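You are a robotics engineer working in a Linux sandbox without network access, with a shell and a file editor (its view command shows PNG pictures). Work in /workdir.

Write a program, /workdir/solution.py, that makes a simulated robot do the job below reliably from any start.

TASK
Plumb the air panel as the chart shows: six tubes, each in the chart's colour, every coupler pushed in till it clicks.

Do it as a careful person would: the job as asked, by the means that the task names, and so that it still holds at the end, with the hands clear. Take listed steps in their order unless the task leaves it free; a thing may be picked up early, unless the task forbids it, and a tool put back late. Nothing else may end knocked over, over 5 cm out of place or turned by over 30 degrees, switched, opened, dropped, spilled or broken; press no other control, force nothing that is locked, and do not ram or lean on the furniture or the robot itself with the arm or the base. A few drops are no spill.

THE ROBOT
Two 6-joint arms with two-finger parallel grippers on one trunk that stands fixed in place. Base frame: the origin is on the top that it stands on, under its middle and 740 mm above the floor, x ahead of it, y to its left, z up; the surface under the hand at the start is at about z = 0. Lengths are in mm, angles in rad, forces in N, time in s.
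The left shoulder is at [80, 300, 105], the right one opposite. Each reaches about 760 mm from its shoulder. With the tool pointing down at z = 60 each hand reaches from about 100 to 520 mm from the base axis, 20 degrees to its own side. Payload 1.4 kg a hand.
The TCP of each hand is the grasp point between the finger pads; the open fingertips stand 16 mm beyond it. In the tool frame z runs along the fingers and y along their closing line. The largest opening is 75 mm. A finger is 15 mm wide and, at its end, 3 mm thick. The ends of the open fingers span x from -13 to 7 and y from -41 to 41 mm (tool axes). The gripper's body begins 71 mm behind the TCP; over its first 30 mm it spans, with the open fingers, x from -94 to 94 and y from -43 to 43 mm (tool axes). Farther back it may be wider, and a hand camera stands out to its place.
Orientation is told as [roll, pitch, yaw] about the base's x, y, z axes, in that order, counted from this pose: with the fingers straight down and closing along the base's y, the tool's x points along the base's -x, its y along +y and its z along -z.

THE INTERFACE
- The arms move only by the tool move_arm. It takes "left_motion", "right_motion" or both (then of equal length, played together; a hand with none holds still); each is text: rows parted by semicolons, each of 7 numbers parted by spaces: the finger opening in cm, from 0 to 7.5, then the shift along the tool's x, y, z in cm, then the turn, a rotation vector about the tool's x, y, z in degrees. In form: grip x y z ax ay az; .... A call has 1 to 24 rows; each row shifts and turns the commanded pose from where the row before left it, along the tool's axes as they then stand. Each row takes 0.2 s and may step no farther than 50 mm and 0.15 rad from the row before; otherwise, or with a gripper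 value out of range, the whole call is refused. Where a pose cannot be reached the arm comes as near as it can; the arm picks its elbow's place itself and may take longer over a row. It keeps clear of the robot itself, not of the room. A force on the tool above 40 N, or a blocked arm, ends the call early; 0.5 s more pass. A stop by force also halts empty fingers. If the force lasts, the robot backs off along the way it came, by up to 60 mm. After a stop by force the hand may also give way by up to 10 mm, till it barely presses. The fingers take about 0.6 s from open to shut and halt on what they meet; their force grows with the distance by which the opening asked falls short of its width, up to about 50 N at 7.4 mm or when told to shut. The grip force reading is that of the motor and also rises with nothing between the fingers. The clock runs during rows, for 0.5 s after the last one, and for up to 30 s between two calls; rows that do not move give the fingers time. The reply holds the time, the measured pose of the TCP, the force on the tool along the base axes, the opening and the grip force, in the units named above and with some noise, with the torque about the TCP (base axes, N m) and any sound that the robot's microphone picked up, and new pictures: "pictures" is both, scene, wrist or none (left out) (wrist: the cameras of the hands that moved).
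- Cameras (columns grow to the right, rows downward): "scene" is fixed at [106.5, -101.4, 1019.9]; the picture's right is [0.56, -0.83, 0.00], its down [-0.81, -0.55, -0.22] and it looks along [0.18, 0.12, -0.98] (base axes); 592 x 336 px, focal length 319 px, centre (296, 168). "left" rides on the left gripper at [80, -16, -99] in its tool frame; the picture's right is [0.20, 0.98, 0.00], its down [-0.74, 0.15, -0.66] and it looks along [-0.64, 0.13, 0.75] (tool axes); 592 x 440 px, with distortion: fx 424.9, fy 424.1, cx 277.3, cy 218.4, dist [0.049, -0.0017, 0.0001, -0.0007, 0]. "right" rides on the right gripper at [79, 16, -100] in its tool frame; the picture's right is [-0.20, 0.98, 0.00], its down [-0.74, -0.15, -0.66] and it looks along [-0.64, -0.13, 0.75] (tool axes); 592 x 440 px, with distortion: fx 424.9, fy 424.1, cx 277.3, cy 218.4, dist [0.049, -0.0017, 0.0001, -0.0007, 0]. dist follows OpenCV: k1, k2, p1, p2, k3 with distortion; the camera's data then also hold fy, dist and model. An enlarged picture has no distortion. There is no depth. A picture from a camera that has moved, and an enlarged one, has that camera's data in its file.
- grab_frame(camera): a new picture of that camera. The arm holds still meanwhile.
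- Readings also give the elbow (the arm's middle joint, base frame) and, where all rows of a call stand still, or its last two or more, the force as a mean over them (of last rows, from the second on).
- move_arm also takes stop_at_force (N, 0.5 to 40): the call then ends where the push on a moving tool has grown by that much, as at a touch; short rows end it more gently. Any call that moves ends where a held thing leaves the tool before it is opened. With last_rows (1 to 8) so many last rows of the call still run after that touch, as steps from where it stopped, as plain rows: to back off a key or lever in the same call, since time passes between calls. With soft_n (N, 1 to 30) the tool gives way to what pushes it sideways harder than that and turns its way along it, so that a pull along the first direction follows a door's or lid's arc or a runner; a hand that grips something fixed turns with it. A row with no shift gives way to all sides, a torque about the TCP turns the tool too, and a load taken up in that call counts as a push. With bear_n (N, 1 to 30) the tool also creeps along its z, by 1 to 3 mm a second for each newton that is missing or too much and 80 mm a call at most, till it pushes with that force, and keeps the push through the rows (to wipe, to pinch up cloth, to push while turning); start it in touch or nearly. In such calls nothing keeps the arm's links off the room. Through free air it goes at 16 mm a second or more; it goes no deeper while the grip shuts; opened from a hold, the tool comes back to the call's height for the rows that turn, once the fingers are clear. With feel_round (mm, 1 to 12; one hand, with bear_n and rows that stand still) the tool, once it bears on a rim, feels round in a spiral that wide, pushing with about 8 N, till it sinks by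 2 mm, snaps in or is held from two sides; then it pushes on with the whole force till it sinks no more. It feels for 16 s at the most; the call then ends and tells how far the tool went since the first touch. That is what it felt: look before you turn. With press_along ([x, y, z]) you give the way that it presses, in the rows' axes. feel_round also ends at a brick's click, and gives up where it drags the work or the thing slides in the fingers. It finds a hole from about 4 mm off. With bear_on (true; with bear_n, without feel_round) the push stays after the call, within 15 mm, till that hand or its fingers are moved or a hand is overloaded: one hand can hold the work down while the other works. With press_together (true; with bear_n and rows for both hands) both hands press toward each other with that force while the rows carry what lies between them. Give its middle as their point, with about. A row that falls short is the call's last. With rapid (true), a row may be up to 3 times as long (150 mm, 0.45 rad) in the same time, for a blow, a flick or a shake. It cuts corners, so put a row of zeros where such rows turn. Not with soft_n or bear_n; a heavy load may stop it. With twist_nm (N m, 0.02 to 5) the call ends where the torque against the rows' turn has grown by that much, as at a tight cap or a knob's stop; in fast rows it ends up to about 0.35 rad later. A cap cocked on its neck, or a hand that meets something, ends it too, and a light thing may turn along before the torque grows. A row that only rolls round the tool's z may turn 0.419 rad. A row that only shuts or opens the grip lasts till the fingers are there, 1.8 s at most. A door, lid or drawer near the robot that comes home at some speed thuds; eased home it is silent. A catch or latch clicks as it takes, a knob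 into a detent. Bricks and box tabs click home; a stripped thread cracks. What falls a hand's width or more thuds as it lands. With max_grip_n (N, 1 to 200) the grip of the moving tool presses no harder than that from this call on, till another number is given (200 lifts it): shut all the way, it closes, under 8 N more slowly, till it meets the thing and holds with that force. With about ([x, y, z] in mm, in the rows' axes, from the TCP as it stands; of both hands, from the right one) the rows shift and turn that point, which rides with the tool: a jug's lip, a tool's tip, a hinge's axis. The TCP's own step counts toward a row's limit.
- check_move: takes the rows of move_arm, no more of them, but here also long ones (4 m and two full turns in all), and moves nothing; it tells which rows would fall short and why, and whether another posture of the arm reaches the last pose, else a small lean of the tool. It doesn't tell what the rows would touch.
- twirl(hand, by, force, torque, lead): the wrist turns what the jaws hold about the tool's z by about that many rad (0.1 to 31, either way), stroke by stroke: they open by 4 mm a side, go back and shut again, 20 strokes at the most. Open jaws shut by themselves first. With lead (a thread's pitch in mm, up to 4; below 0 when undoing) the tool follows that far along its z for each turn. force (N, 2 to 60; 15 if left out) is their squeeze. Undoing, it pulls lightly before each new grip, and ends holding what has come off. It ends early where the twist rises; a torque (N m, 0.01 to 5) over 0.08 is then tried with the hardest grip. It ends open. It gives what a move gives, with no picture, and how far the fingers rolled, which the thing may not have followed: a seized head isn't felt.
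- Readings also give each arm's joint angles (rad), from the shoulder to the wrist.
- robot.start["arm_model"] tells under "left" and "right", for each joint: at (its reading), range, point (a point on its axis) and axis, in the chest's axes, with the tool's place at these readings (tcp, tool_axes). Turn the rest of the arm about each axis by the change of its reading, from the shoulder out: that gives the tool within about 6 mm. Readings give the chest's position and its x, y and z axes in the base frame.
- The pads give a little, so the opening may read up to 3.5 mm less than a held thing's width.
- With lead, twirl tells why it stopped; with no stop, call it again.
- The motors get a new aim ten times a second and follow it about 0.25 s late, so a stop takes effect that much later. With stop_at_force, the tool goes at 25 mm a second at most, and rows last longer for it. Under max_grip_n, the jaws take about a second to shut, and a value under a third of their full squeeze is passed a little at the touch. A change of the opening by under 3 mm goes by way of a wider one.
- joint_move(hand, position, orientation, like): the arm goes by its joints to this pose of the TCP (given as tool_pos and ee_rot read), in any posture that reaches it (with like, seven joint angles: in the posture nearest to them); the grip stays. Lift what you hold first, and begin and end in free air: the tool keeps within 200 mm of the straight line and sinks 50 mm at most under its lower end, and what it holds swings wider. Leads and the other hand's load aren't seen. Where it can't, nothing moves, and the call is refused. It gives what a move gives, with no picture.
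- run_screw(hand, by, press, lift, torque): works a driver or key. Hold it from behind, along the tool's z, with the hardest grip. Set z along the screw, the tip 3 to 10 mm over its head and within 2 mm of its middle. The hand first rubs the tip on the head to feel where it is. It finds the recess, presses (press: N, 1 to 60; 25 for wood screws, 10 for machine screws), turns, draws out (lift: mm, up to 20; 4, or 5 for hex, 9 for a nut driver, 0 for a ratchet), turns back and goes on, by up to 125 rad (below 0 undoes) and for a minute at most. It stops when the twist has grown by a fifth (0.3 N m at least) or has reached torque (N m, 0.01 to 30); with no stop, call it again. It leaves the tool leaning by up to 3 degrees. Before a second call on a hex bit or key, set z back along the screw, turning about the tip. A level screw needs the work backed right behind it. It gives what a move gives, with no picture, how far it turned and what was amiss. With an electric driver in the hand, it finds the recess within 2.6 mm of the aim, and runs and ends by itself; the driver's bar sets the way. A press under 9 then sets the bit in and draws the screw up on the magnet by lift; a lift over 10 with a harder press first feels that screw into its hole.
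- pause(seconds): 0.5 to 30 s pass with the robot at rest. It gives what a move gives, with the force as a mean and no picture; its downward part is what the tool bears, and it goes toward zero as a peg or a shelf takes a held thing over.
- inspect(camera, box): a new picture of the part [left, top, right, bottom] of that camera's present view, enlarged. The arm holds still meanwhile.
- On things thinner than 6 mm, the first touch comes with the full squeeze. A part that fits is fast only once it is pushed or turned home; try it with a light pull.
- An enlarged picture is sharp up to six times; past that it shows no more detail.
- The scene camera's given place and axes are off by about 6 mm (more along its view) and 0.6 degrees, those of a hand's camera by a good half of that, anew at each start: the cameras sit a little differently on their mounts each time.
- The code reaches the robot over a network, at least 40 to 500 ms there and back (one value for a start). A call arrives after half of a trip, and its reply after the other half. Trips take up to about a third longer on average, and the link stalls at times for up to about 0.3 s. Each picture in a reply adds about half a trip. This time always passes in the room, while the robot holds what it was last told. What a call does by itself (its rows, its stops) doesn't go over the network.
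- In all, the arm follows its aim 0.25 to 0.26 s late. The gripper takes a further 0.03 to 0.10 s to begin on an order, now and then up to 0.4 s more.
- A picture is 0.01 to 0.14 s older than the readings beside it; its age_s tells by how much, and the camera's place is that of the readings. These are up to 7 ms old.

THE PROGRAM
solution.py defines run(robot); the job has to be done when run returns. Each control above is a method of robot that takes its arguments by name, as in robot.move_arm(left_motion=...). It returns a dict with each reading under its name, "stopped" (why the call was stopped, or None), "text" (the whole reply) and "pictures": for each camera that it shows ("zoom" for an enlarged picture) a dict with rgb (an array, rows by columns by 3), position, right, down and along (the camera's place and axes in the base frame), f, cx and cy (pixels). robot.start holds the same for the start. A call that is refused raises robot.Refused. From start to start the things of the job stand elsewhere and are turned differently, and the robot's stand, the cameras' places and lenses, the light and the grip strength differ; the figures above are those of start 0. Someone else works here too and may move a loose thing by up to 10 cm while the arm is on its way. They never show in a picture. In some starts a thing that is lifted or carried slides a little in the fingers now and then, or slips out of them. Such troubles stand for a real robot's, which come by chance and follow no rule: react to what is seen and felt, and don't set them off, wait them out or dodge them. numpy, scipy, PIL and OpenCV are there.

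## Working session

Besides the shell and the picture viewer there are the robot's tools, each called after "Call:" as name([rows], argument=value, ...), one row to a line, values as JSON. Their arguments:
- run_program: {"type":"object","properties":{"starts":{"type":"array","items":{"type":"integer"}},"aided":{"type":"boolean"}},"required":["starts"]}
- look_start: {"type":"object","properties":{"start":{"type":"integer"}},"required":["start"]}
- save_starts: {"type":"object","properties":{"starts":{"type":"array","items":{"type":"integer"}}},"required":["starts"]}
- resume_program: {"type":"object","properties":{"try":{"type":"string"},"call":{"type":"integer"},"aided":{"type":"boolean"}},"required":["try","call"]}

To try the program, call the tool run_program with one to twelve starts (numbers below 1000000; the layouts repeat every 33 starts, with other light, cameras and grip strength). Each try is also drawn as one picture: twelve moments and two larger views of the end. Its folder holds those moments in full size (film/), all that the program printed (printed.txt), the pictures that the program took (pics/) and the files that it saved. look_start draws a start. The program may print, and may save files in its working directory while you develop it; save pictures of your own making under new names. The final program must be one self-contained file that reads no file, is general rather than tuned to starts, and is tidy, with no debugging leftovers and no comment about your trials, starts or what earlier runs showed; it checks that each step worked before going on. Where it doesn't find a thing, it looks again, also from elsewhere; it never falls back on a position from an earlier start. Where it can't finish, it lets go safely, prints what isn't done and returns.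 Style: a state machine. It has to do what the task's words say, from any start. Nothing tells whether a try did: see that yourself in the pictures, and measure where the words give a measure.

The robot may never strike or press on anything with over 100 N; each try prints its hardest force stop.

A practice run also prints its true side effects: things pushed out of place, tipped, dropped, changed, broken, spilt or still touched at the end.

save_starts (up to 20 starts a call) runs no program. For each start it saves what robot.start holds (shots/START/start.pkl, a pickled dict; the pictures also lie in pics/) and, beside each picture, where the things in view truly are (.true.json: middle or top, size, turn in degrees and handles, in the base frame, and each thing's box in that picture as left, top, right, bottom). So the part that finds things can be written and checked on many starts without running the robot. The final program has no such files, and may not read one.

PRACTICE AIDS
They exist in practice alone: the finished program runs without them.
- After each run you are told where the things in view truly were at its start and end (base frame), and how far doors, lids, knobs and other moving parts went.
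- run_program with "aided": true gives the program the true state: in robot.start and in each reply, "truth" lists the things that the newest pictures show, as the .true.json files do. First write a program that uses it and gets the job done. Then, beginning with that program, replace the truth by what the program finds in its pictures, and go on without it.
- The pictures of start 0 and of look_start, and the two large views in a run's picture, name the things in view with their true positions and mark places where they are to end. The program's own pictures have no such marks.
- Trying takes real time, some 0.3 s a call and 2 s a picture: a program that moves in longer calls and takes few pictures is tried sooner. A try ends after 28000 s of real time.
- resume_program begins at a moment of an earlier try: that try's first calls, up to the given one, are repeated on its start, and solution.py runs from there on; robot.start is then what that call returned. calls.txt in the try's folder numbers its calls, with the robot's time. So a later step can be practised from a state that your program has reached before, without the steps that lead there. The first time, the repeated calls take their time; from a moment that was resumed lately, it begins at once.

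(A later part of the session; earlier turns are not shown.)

```bash
cd /workdir && sed -n 1,480p plumb.py
```

```text
"""Plumbs the air panel: six tubes, twelve push-in couplers, seen with the hand cameras only."""
from dataclasses import dataclass
from functools import cached_property
from itertools import combinations, compress, product

import cv2
import numpy as np
from scipy.optimize import least_squares
from scipy.spatial.transform import Rotation

BLUE, YELLOW, BLACK = range(3)
COLOURS = ('blue', 'yellow', 'black')
SIGN = {'left': 1, 'right': -1}
UP = np.array([0, 0, 1.0])

# The panel's ports from left to right, and their distance from its middle.
PORTS = ('OUT', 'SIDE A', 'SIDE B', 'P', '1A', '1B', '2A', '2B', 'X', 'END A', 'END B', 'IN')
PORT_Y = np.array([310, 230, 180, 100, 60, 20, -20, -60, -100, -180, -230, -310.0])
PORT_Z = 40.0
RING_RADIUS = 9.0


@dataclass(frozen=True)
class Tube:
    colour: int
    ports: tuple
    side: str
    layer: int      # counted from the panel's middle outward


CHART = (Tube(YELLOW, (2, 5), 'left', 0), Tube(BLUE, (6, 9), 'right', 0), Tube(BLUE, (1, 4), 'left', 1),
         Tube(YELLOW, (7, 10), 'right', 1), Tube(BLACK, (0, 3), 'left', 2), Tube(BLACK, (8, 11), 'right', 2))


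# ---------------------------------------------------------------- geometry

FINGERS_DOWN = np.diag([-1.0, 1.0, -1.0])


def unit(v):
    return v / np.linalg.norm(v, axis=-1, keepdims=True)


def turn(vector):
    return Rotation.from_rotvec(vector).as_matrix()


def turn_of(R):
    return Rotation.from_matrix(R).as_rotvec()


def attitude(roll, pitch, yaw):
    return Rotation.from_euler('xyz', [roll, pitch, yaw]).as_matrix() @ FINGERS_DOWN


def wrap(angle):
    return (angle + np.pi) % (2 * np.pi) - np.pi


def port_places(panel):
    x, y, yaw = panel
    return np.c_[x - np.sin(yaw) * PORT_Y, y + np.cos(yaw) * PORT_Y, np.full(12, PORT_Z)]


def lying(x, y, heading, dip=0.0, raised=0.0):
    """The pose of a coupler that rests on its lowest edge: its middle, and axes with x toward the nipple."""
    height = 7 * np.cos(dip) + max(-14 * np.sin(dip), 10 * np.sin(dip), 22 * np.sin(dip) - 3.8 * np.cos(dip))
    return np.array([x, y, height + raised]), turn(heading * UP) @ turn([0, dip, 0])


# ---------------------------------------------------------------- pictures

def sample(image, uv):
    uv = np.asarray(uv, np.float32) - 0.5
    flat = uv.reshape(-1, uv.shape[-2], 2)
    out = cv2.remap(image, flat[..., 0], flat[..., 1], cv2.INTER_LINEAR, borderMode=cv2.BORDER_REPLICATE)
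    return out.reshape(uv.shape[:-1] + image.shape[2:])


def paints(rgb):
    """How blue, how yellow or brass, and how black each pixel is, with the light's cast taken out."""
    f = rgb.astype(np.float32)
    bright = f.mean(2)
    plain = (bright > np.percentile(bright, 55)) & (np.ptp(f, axis=2) < 0.3 * bright)
    f = cv2.GaussianBlur(f / np.median(f[plain], axis=0).astype(np.float32), (0, 0), 0.6)
    bright = f.max(2)
    ground = cv2.morphologyEx(cv2.medianBlur(bright, 5), cv2.MORPH_CLOSE, np.ones((81, 81)))
    ground = cv2.blur(ground, (31, 31)).clip(0.6, 1.1)
    tint = (f[..., 2] - f[..., 0]) / (f[..., 2] + f[..., 0] + 0.15)
    blue = np.clip(0.5 + (tint - 0.22) / 0.2, 0, 1)
    warm = np.clip(0.5 - (tint + 0.22) / 0.2, 0, 1)
    black = np.clip(0.5 + (0.5 - bright / ground) / 0.22, 0, 1) * (1 - blue) * (1 - warm)
    sheen = cv2.morphologyEx(black, cv2.MORPH_CLOSE, cv2.getStructuringElement(cv2.MORPH_ELLIPSE, (15, 15)))
    black = np.maximum(black, sheen * np.clip((0.9 - bright / ground) / 0.12, 0, 1) * (1 - blue) * (1 - warm))
    return np.dstack([blue, warm, black]).astype(np.float32)


class View:
    """A picture with its camera; hidden marks the pixels that the fingers take up."""

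    def __init__(self, picture):
        self.rgb = picture['rgb']
        self.pos = self.axes = self.hidden = None
        self.f = np.array([picture['f'], picture.get('fy', picture['f'])], float)
        self.c = np.array([picture['cx'], picture['cy']], float)
        self.dist = np.asarray(picture.get('dist', np.zeros(5)), float)

    @cached_property
    def paint(self):
        return paints(self.rgb)

    def pixels(self, slopes):
        k1, k2, p1, p2, k3 = self.dist
        x, y = slopes[..., 0], slopes[..., 1]
        r2 = x * x + y * y
        gain = 1 + r2 * (k1 + r2 * (k2 + r2 * k3))
        return self.c + self.f * np.stack([x * gain + 2 * p1 * x * y + p2 * (r2 + 2 * x * x),
                                           y * gain + 2 * p2 * x * y + p1 * (r2 + 2 * y * y)], -1)

    def slopes(self, uv):
        xy = (uv - self.c) / self.f
        for _ in range(5):
            xy = xy + (uv - self.pixels(xy)) / self.f
        return xy

    def project(self, points):
        C = (points - self.pos) @ self.axes
        return self.pixels(C[..., :2] / np.maximum(C[..., 2:], 20))

    def rays(self, uv):
        xy = self.slopes(uv)
        return np.concatenate([xy, np.ones_like(xy[..., :1])], -1) @ self.axes.T

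    def meet(self, uv, point, normal):
        rays = self.rays(uv)
        return self.pos + rays * (((point - self.pos) @ normal) / (rays @ normal))[..., None]

    def shows(self, uv):
        inside = ((uv > 1) & (uv < np.array(self.rgb.shape[1::-1]) - 1)).all(-1)
        return inside & (sample(self.hidden, uv) < 0.5)


def find_rings(view):
    """The whole brass rings round free ports: (slopes of the middle, depth by size)."""
    f = cv2.GaussianBlur(view.rgb.astype(np.float32), (0, 0), 0.65)
    chroma = f[..., 0] - f[..., 2]
    warmth = chroma / (f.mean(2) + 10)
    warmth -= np.median(warmth[f.max(2) > np.percentile(f.max(2), 45)])
    rings, middles = [], []
    for level in (0.42, 0.3, 0.58):
        contours, tree = cv2.findContours((warmth > level).astype(np.uint8), cv2.RETR_CCOMP, cv2.CHAIN_APPROX_NONE)
        for contour, (_, _, child, parent) in zip(contours, tree[0] if contours else []):
            if parent >= 0 or child < 0 or len(contour) < 25:
                continue
            middle, size, angle = cv2.fitEllipse(contour)
            middle, radii = np.array(middle) + 0.5, np.array(size) / 2
            axes = turn(np.radians(angle) * UP)[:2, :2].T
            if radii[1] > 2.2 * radii[0] or any(np.linalg.norm(middle - m) < 6 for m in middles):
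                continue
            if np.std(np.linalg.norm((contour[:, 0] + 0.5 - middle) @ axes.T / radii, axis=1)) * radii[1] > 0.6:
                continue
            angles = np.linspace(0, 2 * np.pi, 48, endpoint=False)
            spokes = (np.c_[np.cos(angles), np.sin(angles)] * (radii + 0.5)) @ axes
            across = np.linspace(-1, 1, 29) * min(3.5, radii[0] / 3.5)
            profile = sample(chroma, middle + spokes[:, None] + unit(spokes)[:, None] * across[:, None])
            high, low = profile[:, :3].mean(1, keepdims=True), profile[:, -3:].mean(1, keepdims=True)
            if np.min(high - low) < max(0.3 * np.median(high - low), 1):
                continue
            share = np.clip((profile - low) / (high - low), 0, 1).mean(1)
            edge = middle + spokes + unit(spokes) * (across[-1] * (2 * share - 1))[:, None]
            anchor = view.pos + 200 * view.rays(middle)
            on_face = view.meet(edge, anchor, np.array([1.0, 0, 0])) - anchor
            (y, z), (narrow, wide), _ = cv2.fitEllipse(on_face[:, 1:].astype(np.float32))
            if wide < 1.35 * narrow:
                middles.append(middle)
                depth = 200 * 2 * RING_RADIUS / np.sqrt(narrow * wide)
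                rings.append((view.slopes(view.project(anchor + [0, y, z])), depth))
    return rings


def name_rings(view, rings, panel=None):
    """Tells the rings' ports by the pattern of their gaps, helped by the panel's rough pose if that is known.

    Returns (port, slopes) for each ring and the panel's pose that follows; no rings if the pattern is unclear.
    """
    if len(rings) < (4 if panel is None else 3):
        return [], None
    P = view.pos + np.array([np.r_[xy, 1] * depth for xy, depth in rings]) @ view.axes.T
    along = np.linalg.svd(P - P.mean(0))[2][0]
    spots = (P - P.mean(0)) @ along * np.sign(along[1])
    shifts = np.arange(-150, 151, 2.0) if panel is None else panel[1] + np.arange(-50, 51, 2.0)
    y = np.array([P[:, 1].mean() - shift + spots * scale for shift in shifts for scale in np.linspace(0.95, 1.05, 5)])
    options = np.abs(y[..., None] - PORT_Y).argmin(-1)
    costs = np.sqrt(np.mean((y - PORT_Y[options]) ** 2, axis=1))
    ports = options[costs.argmin()]
    rival = costs[(options != ports).any(1)].min(initial=np.inf)
    if costs.min() > 4 or rival < 2 * costs.min() + 2 or len(set(ports)) < len(ports):
        return [], None
    guess = np.r_[P[:, 0].mean(), (P[:, 1] - PORT_Y[ports]).mean(), 0]
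    return [(port, xy) for port, (xy, _) in zip(ports, rings)], guess


def match_rings(view, rings, panel, within):
    """The rings that lie near a port of the known panel: (port, slopes)."""
    C = (port_places(panel) - view.pos) @ view.axes
    matches = []
    for xy, depth in rings:
        miss = np.linalg.norm(C[:, :2] - xy * C[:, 2:], axis=1)
        port = miss.argmin()
        if miss[port] < within and abs(depth / C[port, 2] - 1) < 0.15:
            matches.append((port, xy))
    return matches


def find_fingers(views):
    """The shut fingers are what is dark in every picture: their mask and the pixel of their tip."""
    greys = [cv2.GaussianBlur(view.rgb.mean(2), (0, 0), 0.6) for view in views]
    bright = np.percentile([g / np.percentile(g[:130], 70) for g in greys], 80, axis=0)
    dark = cv2.morphologyEx((bright < 0.55).astype(np.uint8), cv2.MORPH_OPEN, np.ones((3, 3)))
    _, labels, stats, _ = cv2.connectedComponentsWithStats(dark)
    rows, cols = np.nonzero(labels == 1 + stats[1:, cv2.CC_STAT_AREA].argmax())
    mask = np.zeros(dark.shape, np.float32)
    for row in np.unique(rows):
        mask[row, cols[rows == row].min():cols[rows == row].max() + 1] = 1
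    tip = np.array([cols[rows < rows.min() + 6].mean() + 0.5, rows.min()])
    return cv2.dilate(mask, np.ones((7, 7))), tip


# ---------------------------------------------------------------- couplers

def prism(start, start_radius, end, end_radius, flat=0.414):
    ring = np.array([(a * p, b * q) for a in (1, -1) for b in (1, -1) for p, q in ((1, flat), (flat, 1))])
    return np.vstack([np.c_[np.full(8, x), radius * ring] for x, radius in ((start, start_radius), (end, end_radius))])


# A coupler along its own x: brass nipple, body, steel collar and the first bit of tube.
PARTS = np.array([prism(10, 3.5, 21.2, 3.2), prism(-16, 7, 10, 7, 0.55), prism(-22, 3.9, -16, 5),
                  prism(-32, 3, -22, 3)])
NIPPLE_TIP = np.array([22.0, 0, 0])
NIPPLE_LENGTH = 12.0
SEATED_DEPTH = 8.5      # a nipple that seems to be in less deep than this may not be latched
LOOSE_DEPTH = 4.5       # and less deep than this, it is not


class Patch:
    """The pixels round a coupler's presumed place, and how well a pose of the coupler explains them.

    Paint that the pose leaves unexplained may be a neighbour's; it counts by the weight stray.
    """

    def __init__(self, view, colour, pose, margin, grain, stray=0.5):
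        self.view, self.colour, self.blur, self.stray = view, colour, 1.5 * grain, stray
        self.depth = max((pose[0] - view.pos) @ view.axes[:, 2], 20)
        outline = self.outlines(pose).reshape(-1, 2)
        grid = [np.arange(a - margin, b + margin, grain) for a, b in zip(outline.min(0), outline.max(0))]
        self.xy = np.stack(np.meshgrid(*grid), -1).reshape(-1, 2).astype(np.float32)
        self.xy = self.xy[self.distance(outline) < margin]
        uv = view.pixels(self.xy / self.depth)
        self.seen = view.shows(uv).astype(np.float32)
        paint = sample(view.paint, uv)
        self.own, self.warm = paint[:, colour], paint[:, YELLOW]
        self.other = paint.sum(1) - self.own

    def outlines(self, pose):
        C = (PARTS @ pose[1].T + pose[0] - self.view.pos) @ self.view.axes
        return (C[..., :2] / np.maximum(C[..., 2:], 20) * self.depth).astype(np.float32)

    def distance(self, points):
        hull = cv2.convexHull(points)[:, 0]
        outward = unit((np.roll(hull, -1, 0) - hull)[:, ::-1] * np.float32([1, -1]))
        return (outward @ self.xy.T - (outward * hull).sum(1)[:, None]).max(0)

    def cover(self, pose):
        """The share of each pixel that each part takes up, nearer parts hiding farther ones."""
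        outlines, free, shares = self.outlines(pose), 1.0, [None] * len(PARTS)
        for i in np.argsort(np.abs(PARTS[:, :, 0].mean(1) - (self.view.pos - pose[0]) @ pose[1][:, 0])):
            shares[i] = free * np.clip(0.5 - self.distance(outlines[i]) / self.blur, 0, 1)
            free = free - shares[i]
        return shares

    def misfit(self, pose):
        nipple, body, collar, stub = self.cover(pose)
        painted = body + stub + nipple * (self.colour == YELLOW) + 0.4 * collar * (self.colour == BLACK)
        missing = (painted - self.own) * self.seen * (1 - 0.6 * self.other)
        missing = np.maximum(missing, self.stray * missing)
        return missing if self.colour == YELLOW else np.r_[missing, 1.25 * (nipple - self.warm) * self.seen]

    def fit(self, pose_of, start, steps, spread=np.inf):
        """Gauss-Newton over the parameters of pose_of: (parameters, cost)."""
        x = start = np.array(start, float)
        steps = np.array(steps, float)

        def residuals(x):
            return np.r_[self.misfit(pose_of(x)), 2 * (x - start) / spread]

        r = residuals(x)
        for _ in range(8):
            J = np.array([residuals(x + d) - residuals(x - d) for d in np.diag(steps) / 2])
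            dx = np.linalg.solve(J @ J.T + 0.01 * np.eye(len(x)), -J @ r) * steps
            for gain in (2.0, 1.0, 0.4):
                better = residuals(x + gain * dx)
                if better @ better < r @ r:
                    x, r = x + gain * dx, better
                    break
            else:
                break
        return x, r @ r

    def grades(self, pose):
        """How much of the body is in view, and the share of the right paint on each part and round them."""
        nipple, body, _, stub = self.cover(pose)
        gap = np.min([self.distance(outline) for outline in self.outlines(pose)], 0)

        def share(paint, where):
            return float(((paint * where) @ self.seen + 0.5) / (where @ self.seen + 1))

        return dict(seen=float(body @ self.seen / (body.sum() + 1)), body=share(self.own, body),
                    covered=share(self.other, body), nipple=share(self.warm, nipple), stub=share(self.own, stub),
                    halo=share(self.own, 1.0 * ((gap > 1.2) & (gap < 4))))


@dataclass(eq=False)
class Coupler:
    colour: int
    place: np.ndarray
    heading: float
    dip: float = 0.0
    raised: float = 0.0
    score: float = 0.0
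    clutter: float = 0.0
    tube: Tube = None

    @property
    def pose(self):
        return lying(*self.place, self.heading, self.dip, self.raised)


class Surroundings:
    """A map of the other tubes and couplers round a coupler, in its own axes and counted from the grip."""
    OWN = (prism(8, 5.5, 24, 5), prism(-18, 9, 12, 9, 0.55), prism(-24, 6, -15, 7), prism(-70, 10, -18, 5))
    X, Y = (axis.ravel() for axis in np.meshgrid(np.arange(-60, 61, 2.0), np.arange(-50, 51, 2.0)))

    def __init__(self, view, coupler, height_of=lambda colour, places: np.full(len(places), 9.0)):
        """height_of tells how high a tube of a colour would be at places."""
        middle, axes = coupler.pose
        foreign = [(view.paint[..., colour] > 0.7).astype(np.float32) for colour in range(3)]
        for part, colour in [*zip(self.OWN, (YELLOW, BLACK, BLACK, coupler.colour)), (self.OWN[1], coupler.colour)]:
            outline = view.project(part @ axes.T + middle).clip(-2000, 2000).astype(np.int32)
            cv2.fillConvexPoly(foreign[colour], cv2.convexHull(outline), 0)
        self.places = middle[:2] + np.c_[self.X + GRIP_STATION, self.Y] @ axes[:2, :2].T
        self.taken = self.low = np.zeros(len(self.X))
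        for colour in range(3):
            z = height_of(colour, self.places)
            uv = view.project(np.c_[self.places, z])
            there = np.where(view.shows(uv), sample(foreign[colour], uv), 0.04)
            self.taken, self.low = np.maximum(self.taken, there), np.maximum(self.low, there * (z < 24))

    def within(self, x0, x1, y, half_width):
        return (self.X >= x0) & (self.X <= x1) & (np.abs(self.Y - y) <= half_width)

    def clutter(self, along=0):
        """The share of the open fingers' room on the table that other things take up."""
        return self.low[self.within(along - 9, along + 9, 0, 17)].mean()

    def berth_cost(self, berth, face):
        """How badly a spot suits for the fingers to come down at, and for the coupler to be lifted from."""
        blocked = np.maximum(self.taken, self.places[:, 0] > face - 4)
        crowding = sum(blocked[self.within(berth[0] - 14, berth[0] + 32, berth[1], width)].mean() for width in (12, 20))
        distance = np.hypot(*berth)
        way = np.array(berth) / max(distance, 1)
        ahead = self.X * way[0] + self.Y * way[1]
        swept = (np.abs(self.X * way[1] - self.Y * way[0]) < 8) & (ahead > 0) & (ahead < distance)
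        shoving = (self.taken * ahead)[swept].sum() / 2000
        return crowding + shoving + distance / 600 + max(berth[0], 0) * self.clutter() / 60

    def berths(self, face, failed):
        """The spots round the coupler, the best first; those near one that has failed come later."""
        def cost(berth):
            nearness = sum(np.exp(-np.sum(np.subtract(berth, other) ** 2) / 800) for other in failed)
            return self.berth_cost(berth, face) + 0.3 * nearness

        return sorted(((x, y) for x in range(-42, 22, 7) for y in range(-35, 36, 7)), key=cost)

    def landing(self, berth):
        """Where along the coupler's line, between the berth and the grip, the open fingers best go down."""
        return min(np.linspace(0, berth[0], 4), key=lambda along: self.clutter(along) + abs(along) / 600)


def fit_lying(view, colour, place, presumed=()):
    """The coupler that lies about there, or None. Presumed headings are tried first."""
    def pose_of(x):
        return lying(*x)

    patch = Patch(view, colour, lying(*place, 0), 28, 1.8)
    headings = np.linspace(-np.pi, np.pi, 24, endpoint=False)
    costs = np.array([np.sum(patch.misfit(lying(*place, heading)) ** 2) for heading in headings])
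    lows = [i for i in np.argsort(costs) if costs[i] <= min(costs[i - 1], costs[(i + 1) % 24])][:3]
    rough = sorted((patch.fit(pose_of, [*place, headings[i]], [1.5, 1.5, 0.12]) for i in lows), key=lambda fit: fit[1])
    best = None
    for x in [(*place, heading) for heading in presumed] + [x for x, _ in rough]:
        patch = Patch(view, colour, lying(*x), 6, 0.7)
        x, _ = patch.fit(pose_of, [*x, 0], [0.6, 0.6, 0.04, 0.06], np.r_[[np.inf] * 3, 0.15])
        g = patch.grades(lying(*x))
        if g['seen'] < 0.6 or g['body'] < 0.4 or g['body'] + g['covered'] < 0.8 or g['halo'] > 0.45:
            continue
        score = g['body'] - g['halo'] + 0.5 * g['seen'] + 0.4 * min(g['nipple'], 0.5) + 0.3 * g['stub'] - 0.9
        if best is None or score > best.score:
            best = Coupler(colour, x[:2], wrap(x[2]), np.clip(x[3], -0.1, 0.4), score=score, clutter=g['covered'])
        if score > 0.75:
            break
    if best:
        best.clutter = max(best.clutter, Surroundings(view, best).clutter())
    return best


def find_couplers(view, colour, wanted):
    """The couplers of this colour on the table, where wanted(places) holds. Bodies are thicker than tubes."""
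    mask = ((view.paint[..., colour] > 0.5) & (view.hidden < 0.5)).astype(np.uint8)
    width = cv2.distanceTransform(cv2.morphologyEx(mask, cv2.MORPH_CLOSE, np.ones((3, 3))), cv2.DIST_L2, 5)
    rows, cols = np.nonzero((width >= cv2.dilate(width, np.ones((5, 5)))) & (width > 4))
    P = view.meet(np.c_[cols, rows] + 0.5, 7 * UP, UP)
    radius = width[rows, cols] * ((P - view.pos) @ view.axes[:, 2]) / view.f[0]
    keep = (radius > 5) & (radius < 16) & (np.linalg.norm(P - view.pos, axis=1) < 480) & wanted(P[:, :2])
    found, tried = [], []
    for place in P[keep][np.argsort(-radius[keep]), :2]:
        if all(np.linalg.norm(place - other) > 11 for other in tried):
            coupler = fit_lying(view, colour, place)
            tried.append(place)
            if coupler:
                found.append(coupler)
                tried.append(coupler.place)
    return found


def lying_bits(views, colour, places):
    """Straight bits of tube that lie on the table at these places, as stand-ins for couplers, each with a view of it.

    A raised tube seems to be elsewhere in each view, and so is left out.
    """
    uvs = [view.project(np.c_[places, np.full(len(places), 3.5)]) for view in views]
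    seen = np.array([view.shows(uv) for view, uv in zip(views, uvs)])
    painted = seen & [sample(view.paint[..., colour], uv) > 0.5 for view, uv in zip(views, uvs)]
    agreed = (painted.sum(0) >= 2) & (painted.sum(0) > 0.6 * seen.sum(0))
    points, bits = places[agreed], []
    for point, shown in zip(points, painted.T[agreed]):
        near = points[np.linalg.norm(points - point, axis=1) < 14]
        (width, length), axes = np.linalg.eigh(np.cov(near.T, bias=True))
        if length > 45 and width < 7 and all(np.linalg.norm(point - bit.place) > 10 for bit, _ in bits):
            bit = Coupler(colour, near.mean(0), np.arctan2(*axes[::-1, 1] * np.copysign(1, axes[0, 1])), raised=-1.0)
            view = min(compress(views, shown), key=lambda view: np.linalg.norm(view.pos[:2] - point))
            bit.clutter = Surroundings(view, bit).clutter()
            bits.append((bit, view))
    return bits


def depth_in_port(views, colour, mouth, facing):
    """How deep a coupler's nipple sits in a port: minus infinity for an empty port, None for a hidden one."""
    def pose_of(x):
        return mouth + facing @ ([*x, 0] - NIPPLE_TIP), facing

    seated = pose_of([NIPPLE_LENGTH, 0])
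    patches = [Patch(view, colour, pose_of([8, 0]), 11, 0.8, stray=1.0) for view in views]
    clear = [g['seen'] - g['covered'] for g in (patch.grades(seated) for patch in patches)]
    if max(clear) < 0.6:
        return None
    patch = patches[np.argmax(clear)]
    x, _ = min((patch.fit(pose_of, [depth, 0], [0.8, 0.8], 6) for depth in (NIPPLE_LENGTH, 4)), key=lambda fit: fit[1])
    g = patch.grades(pose_of(x))
    return x[0] if g['body'] > 0.6 * (1 - g['covered']) and abs(x[1]) < 6 else -np.inf


def distinct(couplers):
    """One sighting for each coupler, the best first."""
    kept = []
    for coupler in sorted(couplers, key=lambda c: -c.score):
        if all(np.linalg.norm(coupler.place - other.place) > 16 for other in kept):
            kept.append(coupler)
    return kept
```

```bash
cd /workdir && sed -n 480,900p plumb.py
```

```text
# ---------------------------------------------------------------- arms

JOINTS = [0, 1, 3, 4, 5, 6]
STIFFNESS = np.array([170, 200, 200, 12.5, 12.5, 12.5])   # of the joints, N m per rad
FINGER_TIP = np.array([0, 0, 16.0])                # tool frame
FINGER_CORNER = np.array([5.0, 0, 15.6])           # the point of the shut fingers that the camera sees as their tip
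GRIP_STATION = -6.0                                # where along the coupler the fingertips take it


@dataclass
class Stop:
    """A stop on a hand's way: its true pose, mm a row on the way there, a push, a new opening, rows of rest."""
    p: np.ndarray = None
    R: np.ndarray = None
    pace: float = 45.0
    force: np.ndarray = None
    opening: float = None
    wait: int = 0


def as_text(rows):
    return '; '.join(' '.join(f'{x:.4f}' for x in row) for row in rows)


class Chain:
    """An arm's kinematics."""
    MASSES = (1.0, 0.8, 0.4, 0.4, 0.6)

    def __init__(self, start, side):
        model, chest = start['arm_model'][side], np.array(start['chest position'])
        self.at = np.array(model['at'])[JOINTS]
        self.range = np.array(model['range'])[JOINTS]
        self.point = np.array(model['point'])[JOINTS] + chest
        self.axis = unit(np.array(model['axis'])[JOINTS])
        self.tcp = np.array(model['tcp']) + chest
        self.tool = Rotation.from_matrix(np.array(model['tool_axes']).T).as_matrix()
        self.cross = np.array([np.cross(np.eye(3), axis) for axis in self.axis])

    def forward(self, q):
        """For each row of joint angles: the TCP, the tool's axes, and each joint's point and axis."""
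        q = np.atleast_2d(q)
        R, shift, points, axes = np.tile(np.eye(3), (len(q), 1, 1)), np.zeros((len(q), 3)), [], []
        for i, K in enumerate(self.cross):
            points.append(R @ self.point[i] + shift)
            axes.append(R @ self.axis[i])
            angle = (q[:, i] - self.at[i])[:, None, None]
            R = R @ (np.eye(3) + np.sin(angle) * K + (1 - np.cos(angle)) * (K @ K))
            shift = points[-1] - R @ self.point[i]
        return R @ self.tcp + shift, R @ self.tool, np.stack(points, 1), np.stack(axes, 1)

    def jacobian(self, q):
        p, R, points, axes = (x[0] for x in self.forward(q))
        return p, R, np.vstack([np.cross(axes, p - points).T, axes.T])

    def inverse(self, p, R, q):
        """The joint angles for a pose, and how far they stay from their limits."""
        for _ in range(60):
            p1, R1, J = self.jacobian(q)
            miss = np.r_[p - p1, 200 * turn_of(R @ R1.T)]
            if np.abs(miss).max() < 0.01:
                return q, np.minimum(q - self.range[:, 0], self.range[:, 1] - q).min()
            J[3:] *= 200
            step = np.linalg.solve(J.T @ J + 4 * np.eye(6), J.T @ miss)
            q = q + step * min(1, 0.4 / np.abs(step).max())
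        return q, -1.0

    def load(self, q):
        """The weight's torque on the three joints that carry it."""
        p, R, points, axes = self.forward(q)
        middles = [(points[:, i] + points[:, i + 1]) / 2 for i in (1, 2, 3)] + [points[:, 5], p + R @ [-44.0, 0, -100]]
        return np.stack([sum(9.81e-3 * mass * (np.cross(UP, middle - points[:, j]) * axes[:, j]).sum(1)
                             for mass, middle in zip(self.MASSES[j - 1:], middles[j - 1:])) for j in (1, 2, 3)], 1)

    def shift(self, q, dq):
        """How the tool's pose changes when the joints turn on by dq."""
        p0, R0, _, _ = self.forward(q)
        p1, R1, _, _ = self.forward(q + dq)
        return p1 - p0, R1 @ R0.transpose(0, 2, 1)


class Hand:
    """One arm's readings, and the errors that lie between them and the truth.

    error holds six joint offsets, the sag of three joints under load, and the camera mount's shift and turn.
    """
    SPREAD = np.r_[np.radians([1, 1, 1, 3, 2, 3, 0.2, 0.2, 0.4]), 3, 3, 3, np.radians([0.3, 0.3, 0.3])]

    def __init__(self, start, side):
        self.side, self.chain = side, Chain(start, side)
        self.error, self.sightings = np.zeros(15), []
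        self.fingers = self.tip_slopes = None
        self.read(start)
        self.aim, self.opening = (self.p, self.R), self.gap
        picture = start['pictures'][side]
        self.mount_pos = self.R.T @ (np.array(picture['position']) - self.p)
        axes = np.c_[picture['right'], picture['down'], picture['along']]
        self.mount_axes = Rotation.from_matrix(self.R.T @ axes).as_matrix()

    def read(self, reply):
        self.p = np.array(reply[self.side + '_tool_pos'])
        self.R = attitude(*reply[self.side + '_ee_rot'])
        self.q = np.array(reply[self.side + '_joint angles'])[JOINTS]
        self.gap = reply[self.side + '_finger_gap']

    def correction(self, q, error, load=None):
        q = np.atleast_2d(q)
        dq = np.tile(error[:6], (len(q), 1))
        dq[:, 1:4] += error[6:9] * (self.chain.load(q) if load is None else load)
        return self.chain.shift(q, dq)

    def pose(self):
        """Where the tool truly is."""
        dp, dR = self.correction(self.q, self.error)
        return self.p + dp[0], dR[0] @ self.R

    def command(self, p, R, force=None):
        """What to command so that the tool truly stands at this pose, pushing with this force: (p, R, margin)."""
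        q, p1, R1 = self.q, p, R
        for _ in range(3):
            q, margin = self.chain.inverse(p1, R1, q)
            dp, dR = self.correction(q, self.error)
            p1, R1 = p - dp[0], dR[0].T @ R
        if force is not None:
            dp, dR = self.chain.shift(q, self.chain.jacobian(q)[2][:3].T @ force / 1000 / STIFFNESS)
            p1, R1 = p1 + dp[0], dR[0] @ R1
        return p1, R1, margin

    def rows(self, way):
        """The rows that lead from the last commanded pose along a way."""
        (p0, R0), rows = self.aim, []
        for stop in way:
            self.opening = self.opening if stop.opening is None else stop.opening
            if stop.p is not None:
                p, R, _ = self.command(stop.p, stop.R, stop.force)
                twist = turn_of(R0.T @ R)
                count = int(np.ceil(max(np.linalg.norm(p - p0) / stop.pace, np.linalg.norm(twist) / 0.14, 1)))
                for _ in range(count):
                    rows.append(np.r_[self.opening / 10, R0.T @ (p - p0) / 10 / count, np.degrees(twist) / count])
                    R0 = R0 @ turn(twist / count)
                p0 = p
            rows += [self.still_row()] * stop.wait
        self.aim = (p0, R0)
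        return rows

    def still_row(self):
        return np.r_[self.opening / 10, np.zeros(6)]

    def mount(self, error):
        return self.mount_pos + error[9:12], turn(error[12:15]) @ self.mount_axes

    def place(self, view):
        """Sets a view's camera where this hand's camera now is."""
        (p, R), (offset, axes) = self.pose(), self.mount(self.error)
        view.pos, view.axes, view.hidden = p + R @ offset, R @ axes, self.fingers
        return view

    def view(self, picture):
        return self.place(View(picture))

    def note(self, matches):
        for port, xy in matches:
            self.sightings.append(np.r_[self.q, self.p, self.R.ravel(), self.chain.load(self.q)[0], port, xy])

    def misfit(self, error, panel):
        """How far the rays to the sighted rings and to the fingertips pass them by, in standard deviations."""
        offset, axes = self.mount(error)
        out = [error / self.SPREAD]
        if self.sightings:
            S = np.array(self.sightings)
            dp, dR = self.correction(S[:, :6], error, S[:, 18:21])
            R = dR @ S[:, 9:18].reshape(-1, 3, 3)
            rings = port_places(panel)[S[:, 21].astype(int)]
            C = np.einsum('ni,nij->nj', rings - S[:, 6:9] - dp - R @ offset, R @ axes)
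            miss = (C[:, :2] - S[:, 22:24] * C[:, 2:]).ravel() / 0.8
            out.append(miss / (1 + miss ** 2 / 9) ** 0.25)
        if self.tip_slopes is not None:
            C = (FINGER_CORNER - offset) @ axes
            out.append((C[:2] - self.tip_slopes * C[2]) / 0.3)
        return np.concatenate(out)


def calibrate(hands, panel):
    """Fits the panel's pose and the hands' errors to all sightings."""
    def residuals(x):
        return np.concatenate([[x[2] / 0.05]] + [h.misfit(e, x[:3]) for h, e in zip(hands, x[3:].reshape(-1, 15))])

    scale = np.concatenate([[5, 5, 0.01]] + [Hand.SPREAD] * len(hands))
    x = least_squares(residuals, np.concatenate([panel] + [h.error for h in hands]), x_scale=scale, max_nfev=20).x
    for hand, error in zip(hands, x[3:].reshape(-1, 15)):
        hand.error = error
    return x[:3]


# ---------------------------------------------------------------- the job

# Poses for the left hand (x, y, z, pitch, yaw); the right hand's are their mirror images.
SURVEY_POSES = ((300, 170, 110, -0.5, -0.35), (365, 190, 85, -0.5, 0.25), (365, 280, 85, -0.45, 0.0),
                (330, 300, 130, -0.35, -0.25))
SPARE_SURVEY_POSES = ((310, 130, 120, -0.45, -0.15), (320, 220, 105, -0.45, -0.5), (350, 130, 90, -0.5, 0.0),
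                      (290, 240, 125, -0.45, 0.0))
LOOKOUTS = ((230, 130, 135, 0.0, -0.35), (220, 200, 135, 0.0, 0.0), (225, 345, 135, 0.0, 0.0))
SPARE_LOOKOUTS = ((300, 390, 130, -0.05, 0.0), (300, 260, 130, -0.05, 0.0), (300, 130, 130, -0.05, -0.2),
                  (300, 125, 130, -0.05, -0.7), (190, 170, 125, 0.1, -0.2), (190, 330, 125, 0.1, 0.2))
PORT_LOOKOUTS = ((-32, 115, 115, -0.3, 0.0), (-32, 255, 115, -0.3, 0.0))     # from the panel's middle
TRAVEL_Z = 85.0         # of the TCP: fingers and a held coupler clear the plugged couplers
WORK_PITCH = -0.47      # leans the gripper back, clear of the panel's top
OPENING = 24.0
# Ways to take a coupler: (pitch, turn against its heading). Shutting jaws bring a slightly turned coupler into line.
WORK_GRIPS = tuple((pitch, slant) for pitch in (WORK_PITCH, -0.6) for slant in (0, 0.4, -0.4))
SHIFT_GRIPS = ((-0.2, 0), (0.05, 0), (-0.3, np.pi), (0.05, np.pi), (0.3, 0), (0.3, np.pi))     # these suit no port
# Corners of the gripper and its camera in the tool frame.
GRIPPER = np.array([(x, side * y, z) for side in (1, -1) for x, y, z in (
    (-6, 15, 16), (6, 15, 16), (-29, 24, -21), (-61, 37, -44), (-96, 43, -60), (-94, 43, -101), (94, 43, -71),
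    (105, 40, -105))])
SEARCH = ((0, 0), (0, 4.5), (0, -4.5), (4.5, 0), (-4.5, 0), (0, 9))   # sideways and upward offsets at a port
# Pushes into a port, till one ends in a click: steps of (depth, force), and the dip of the nipple.
PUSHES = ((((-2, 0), (1, 0), (4, 1), (7, 3), (9, 6), (11, 10), (12, 14)), 0.0),
          *((((12, 12), (12, 19)), dip) for dip in (0.0, -0.14, 0.12)))
MOST_TRIES = 13         # for one port
TRIES_A_TUG = 3
MOST_TUGS = 4           # for one tube
MOST_REFUSALS = 3
MOST_SECONDS = 1200


@dataclass
class Shot:
    """A picture of the survey, with the readings beside it and the rings in it."""
    hand: Hand
    reply: dict
    view: View
    rings: list


def mirrored(pose, side):
    x, y, z, pitch, yaw = pose
    return np.array([x, y * SIGN[side], z], float), attitude(0, pitch, yaw * SIGN[side])


def at_height(p, z):
    return np.r_[p[:2], z]


class Job:
    """The state machine. Each state is a method that returns the next state."""

    def __init__(self, robot):
        self.robot, self.reply = robot, robot.start
        self.hands = {side: Hand(robot.start, side) for side in SIGN}
        self.panel = None
        self.loose, self.fresh = [], False
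        self.plugged, self.reseated, self.tries = set(), set(), np.zeros(12)
        self.failed = [[] for _ in PORTS]      # for each port, the berths from which its coupler could not be reached
        self.tugs, self.refusals = dict.fromkeys(CHART, 0), 0
        self.port = self.target = self.hand = self.grip = None
        self.berth = (0, 0)  # where the hand comes down and goes up again, along and beside the coupler
        self.landing = 0.0   # where along the coupler the fingers open
        self.checked = True  # whether the ports were looked at since the last piece of work
        self.doubt = False   # whether something happened since then that calls for a look at them
        self.held = None     # the held coupler's pose in the tool frame
        self.seat = None     # the offset and dip at which it clicked
        self.slid = 0.0      # how far it seems to have slid upward since it was taken

    # ---- moving and looking

    def move(self, ways, pictures='none', keep_aim=False):
        """Leads hands along ways, counted from where they are or, with keep_aim, from their last command.

        Returns what was heard.
        """
        rows = {}
        for hand, way in ways.items():
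            if not keep_aim:
                hand.aim = (hand.p, hand.R)
            rows[hand] = hand.rows(way)
        count, heard = max(map(len, rows.values())), ''
        for first in range(0, count, 24):
            motions = {hand.side + '_motion': as_text((own + [hand.still_row()] * count)[first:min(first + 24, count)])
                       for hand, own in rows.items()}
            self.reply = self.robot.move_arm(pictures=pictures, **motions)
            heard += str(self.reply.get('heard', ''))
            self.doubt |= 'pop' in heard
            for hand in self.hands.values():
                hand.read(self.reply)
            if self.reply['stopped'] or 'out of reach' in self.reply['text']:
                for hand in ways:
                    hand.aim = (hand.p, hand.R)
                break
        return heard

    def go(self, *way, **options):
        return self.move({self.hand: way}, **options)

    def picture(self, hand):
        return self.reply['pictures'].get(hand.side) or self.robot.grab_frame(camera=hand.side)['pictures'][hand.side]

    def settle(self, p, R, within, free_axis):
        """Works the hand to a pose against the joints' friction; along one axis it may stay off. Returns the miss."""
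        for count in range(4):
            miss = p - self.hand.pose()[0]
            across = miss - free_axis * (miss @ free_axis)
            if np.linalg.norm(across) < within or count == 3:
                return np.linalg.norm(miss)
            self.go(Stop(p - free_axis * (miss @ free_axis) * (abs(miss @ free_axis) > 6), R))

    @staticmethod
    def way_to(hand, p, R, pace=45.0):
        """A way that rises to the travel height, crosses, and comes down."""
        p0, R0 = hand.pose()
        way = [Stop(at_height(p0, TRAVEL_Z), R0, pace)] if p0[2] < TRAVEL_Z - 15 else []
        if p[2] < TRAVEL_Z - 15:
            way.append(Stop(at_height(p, TRAVEL_Z), R, pace))
        return way + [Stop(p, R, pace)]

    def within_reach(self, hand, p, R):
        """Whether the hand can come down to this pose within its joints' ranges, clear of the table and the panel."""
        x, y, z = ((p + GRIPPER @ R.T - at_height(self.panel, 0)) @ turn(self.panel[2] * UP)).T
        in_panel = (np.abs(y) < 365) & (((x > -3) & (z < 72)) | ((x > 5) & (z < 112)))
        if z[GRIPPER[:, 2] < 0].min() < 16 or in_panel.any():
            return False
        return all(hand.command(point, R)[2] > 0.06 for point in (at_height(p, TRAVEL_Z), p))

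    def can_work_at(self, hand, p, R):
        """Whether a pose is within reach and clear of the robot itself too."""
        if not self.within_reach(hand, p, R):
            return False
        p0, R0, rows = hand.p, hand.R, []
        for point in (at_height(p, TRAVEL_Z), p):
            p1, R1, _ = hand.command(point, R)
            rows.append(np.r_[OPENING / 10, R0.T @ (p1 - p0) / 10, np.degrees(turn_of(R0.T @ R1))])
            p0, R0 = p1, R1
        return 'fall short' not in self.robot.check_move(**{hand.side + '_motion': as_text(rows)})['text']

    def park(self, hands):
        """Takes hands back to their own side."""
        homes = {hand: mirrored(LOOKOUTS[-1], hand.side) for hand in hands}
        ways = {hand: self.way_to(hand, p, R) for hand, (p, R) in homes.items()
                if np.linalg.norm(hand.pose()[0] - p) > 30}
        if ways:
            self.move(ways)

    def look_around(self, pose, origin=np.zeros(3)):
        """Both hands go to a pose with shut fingers and take a picture."""
        ways = {}
        for hand in self.hands.values():
            p, R = mirrored(pose, hand.side)
            hand.opening, ways[hand] = 0, self.way_to(hand, origin + p, R)
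        self.move(ways, pictures='wrist')
        return [(hand, self.picture(hand)) for hand in self.hands.values()]

    def note_rings(self, shots, match):
        """Places the shots' cameras by the present errors; the rings named by match become the hands' sightings."""
        for hand in self.hands.values():
            hand.sightings = []
        for shot in shots:
            shot.hand.read(shot.reply)
            shot.hand.place(shot.view)
            shot.hand.note(match(shot))

    def recalibrate(self):
        self.panel = calibrate(list(self.hands.values()), self.panel)

    # ---- keeping track of the couplers

    def on_table(self, places):
        x, y = ((places - self.panel[:2]) @ turn(self.panel[2] * UP)[:2, :2]).T
        return (x < -8) & (x > -330) & (np.abs(y) < 520)

    def open_ports(self, tube):
        return [port for port in tube.ports if port not in self.plugged]

    def is_loose(self, view, coupler):
        """Whether a sighting is of a coupler on the table, and not of a plugged one in the same line of sight."""
        ports = [port for tube in CHART if tube.colour == coupler.colour for port in tube.ports if port in self.plugged]
        plugged = port_places(self.panel)[ports] - [NIPPLE_TIP[0] - NIPPLE_LENGTH, 0, 0]
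        misses = np.linalg.norm(np.cross(plugged - view.pos, unit(coupler.pose[0] - view.pos)), axis=1)
        return self.on_table(coupler.place[None])[0] and np.all(misses > 13)

    def couplers_in(self, views):
        colours = {tube.colour for tube in CHART if self.open_ports(tube)}
        return [c for view in views for colour in colours for c in find_couplers(view, colour, self.on_table)
                if c.score > 0.25 and self.is_loose(view, c)]

    def mismatch(self, tube, ends):
        """How unlikely couplers are to be this tube's loose ends: too few, badly seen, far from its ports, or not
        side by side as an untouched tube's are."""
        middle = port_places(self.panel)[list(tube.ports), 1].mean()
        cost = 80 * (len(self.open_ports(tube)) - len(ends))
        cost += sum((end.place[1] - middle) ** 2 / 2000 + 60 * (1 - end.score) for end in ends)
        if len(ends) == 2:
            apart, askew = np.linalg.norm(ends[0].place - ends[1].place), wrap(ends[0].heading - ends[1].heading)
            cost += min(2 * abs(apart - 63) + 60 * abs(askew), 25)
        return cost

    def take_stock(self, sightings):
        """Gives each loose coupler its tube, and tells whether all were seen well."""
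        self.loose, self.fresh = [], True
        for colour in range(3):
            tubes = [tube for tube in CHART if tube.colour == colour]
            found = distinct([c for c in sightings if c.colour == colour])[:6]
            choices = [[ends for count in range(len(self.open_ports(tube)) + 1) for ends in combinations(found, count)]
                       for tube in tubes]
            shares = [share for share in product(*choices) if not set(share[0]) & set(share[1])]
            for tube, ends in zip(tubes, min(shares, key=lambda share: sum(map(self.mismatch, tubes, share)))):
                for end in ends:
                    end.tube = tube
                    self.loose.append(end)
        return sum(c.score > 0.55 for c in self.loose) + len(self.plugged) == 12

    def ends_of(self, tube):
        """A tube's loose couplers, from left to right as seen along them."""
        ends = [c for c in self.loose if c.tube == tube]
        left = sum((c.pose[1][:2, 1] for c in ends), np.array([0, 0.5]))
        return sorted(ends, key=lambda c: -c.place @ left)

    def lie_under(self, port):
        """The loose couplers that a coupler in this port would stand over."""
        x, y, _ = port_places(self.panel)[port]
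        return [c for c in self.loose if c.place[0] > x - 62 and abs(c.place[1] - y) < 22]
```

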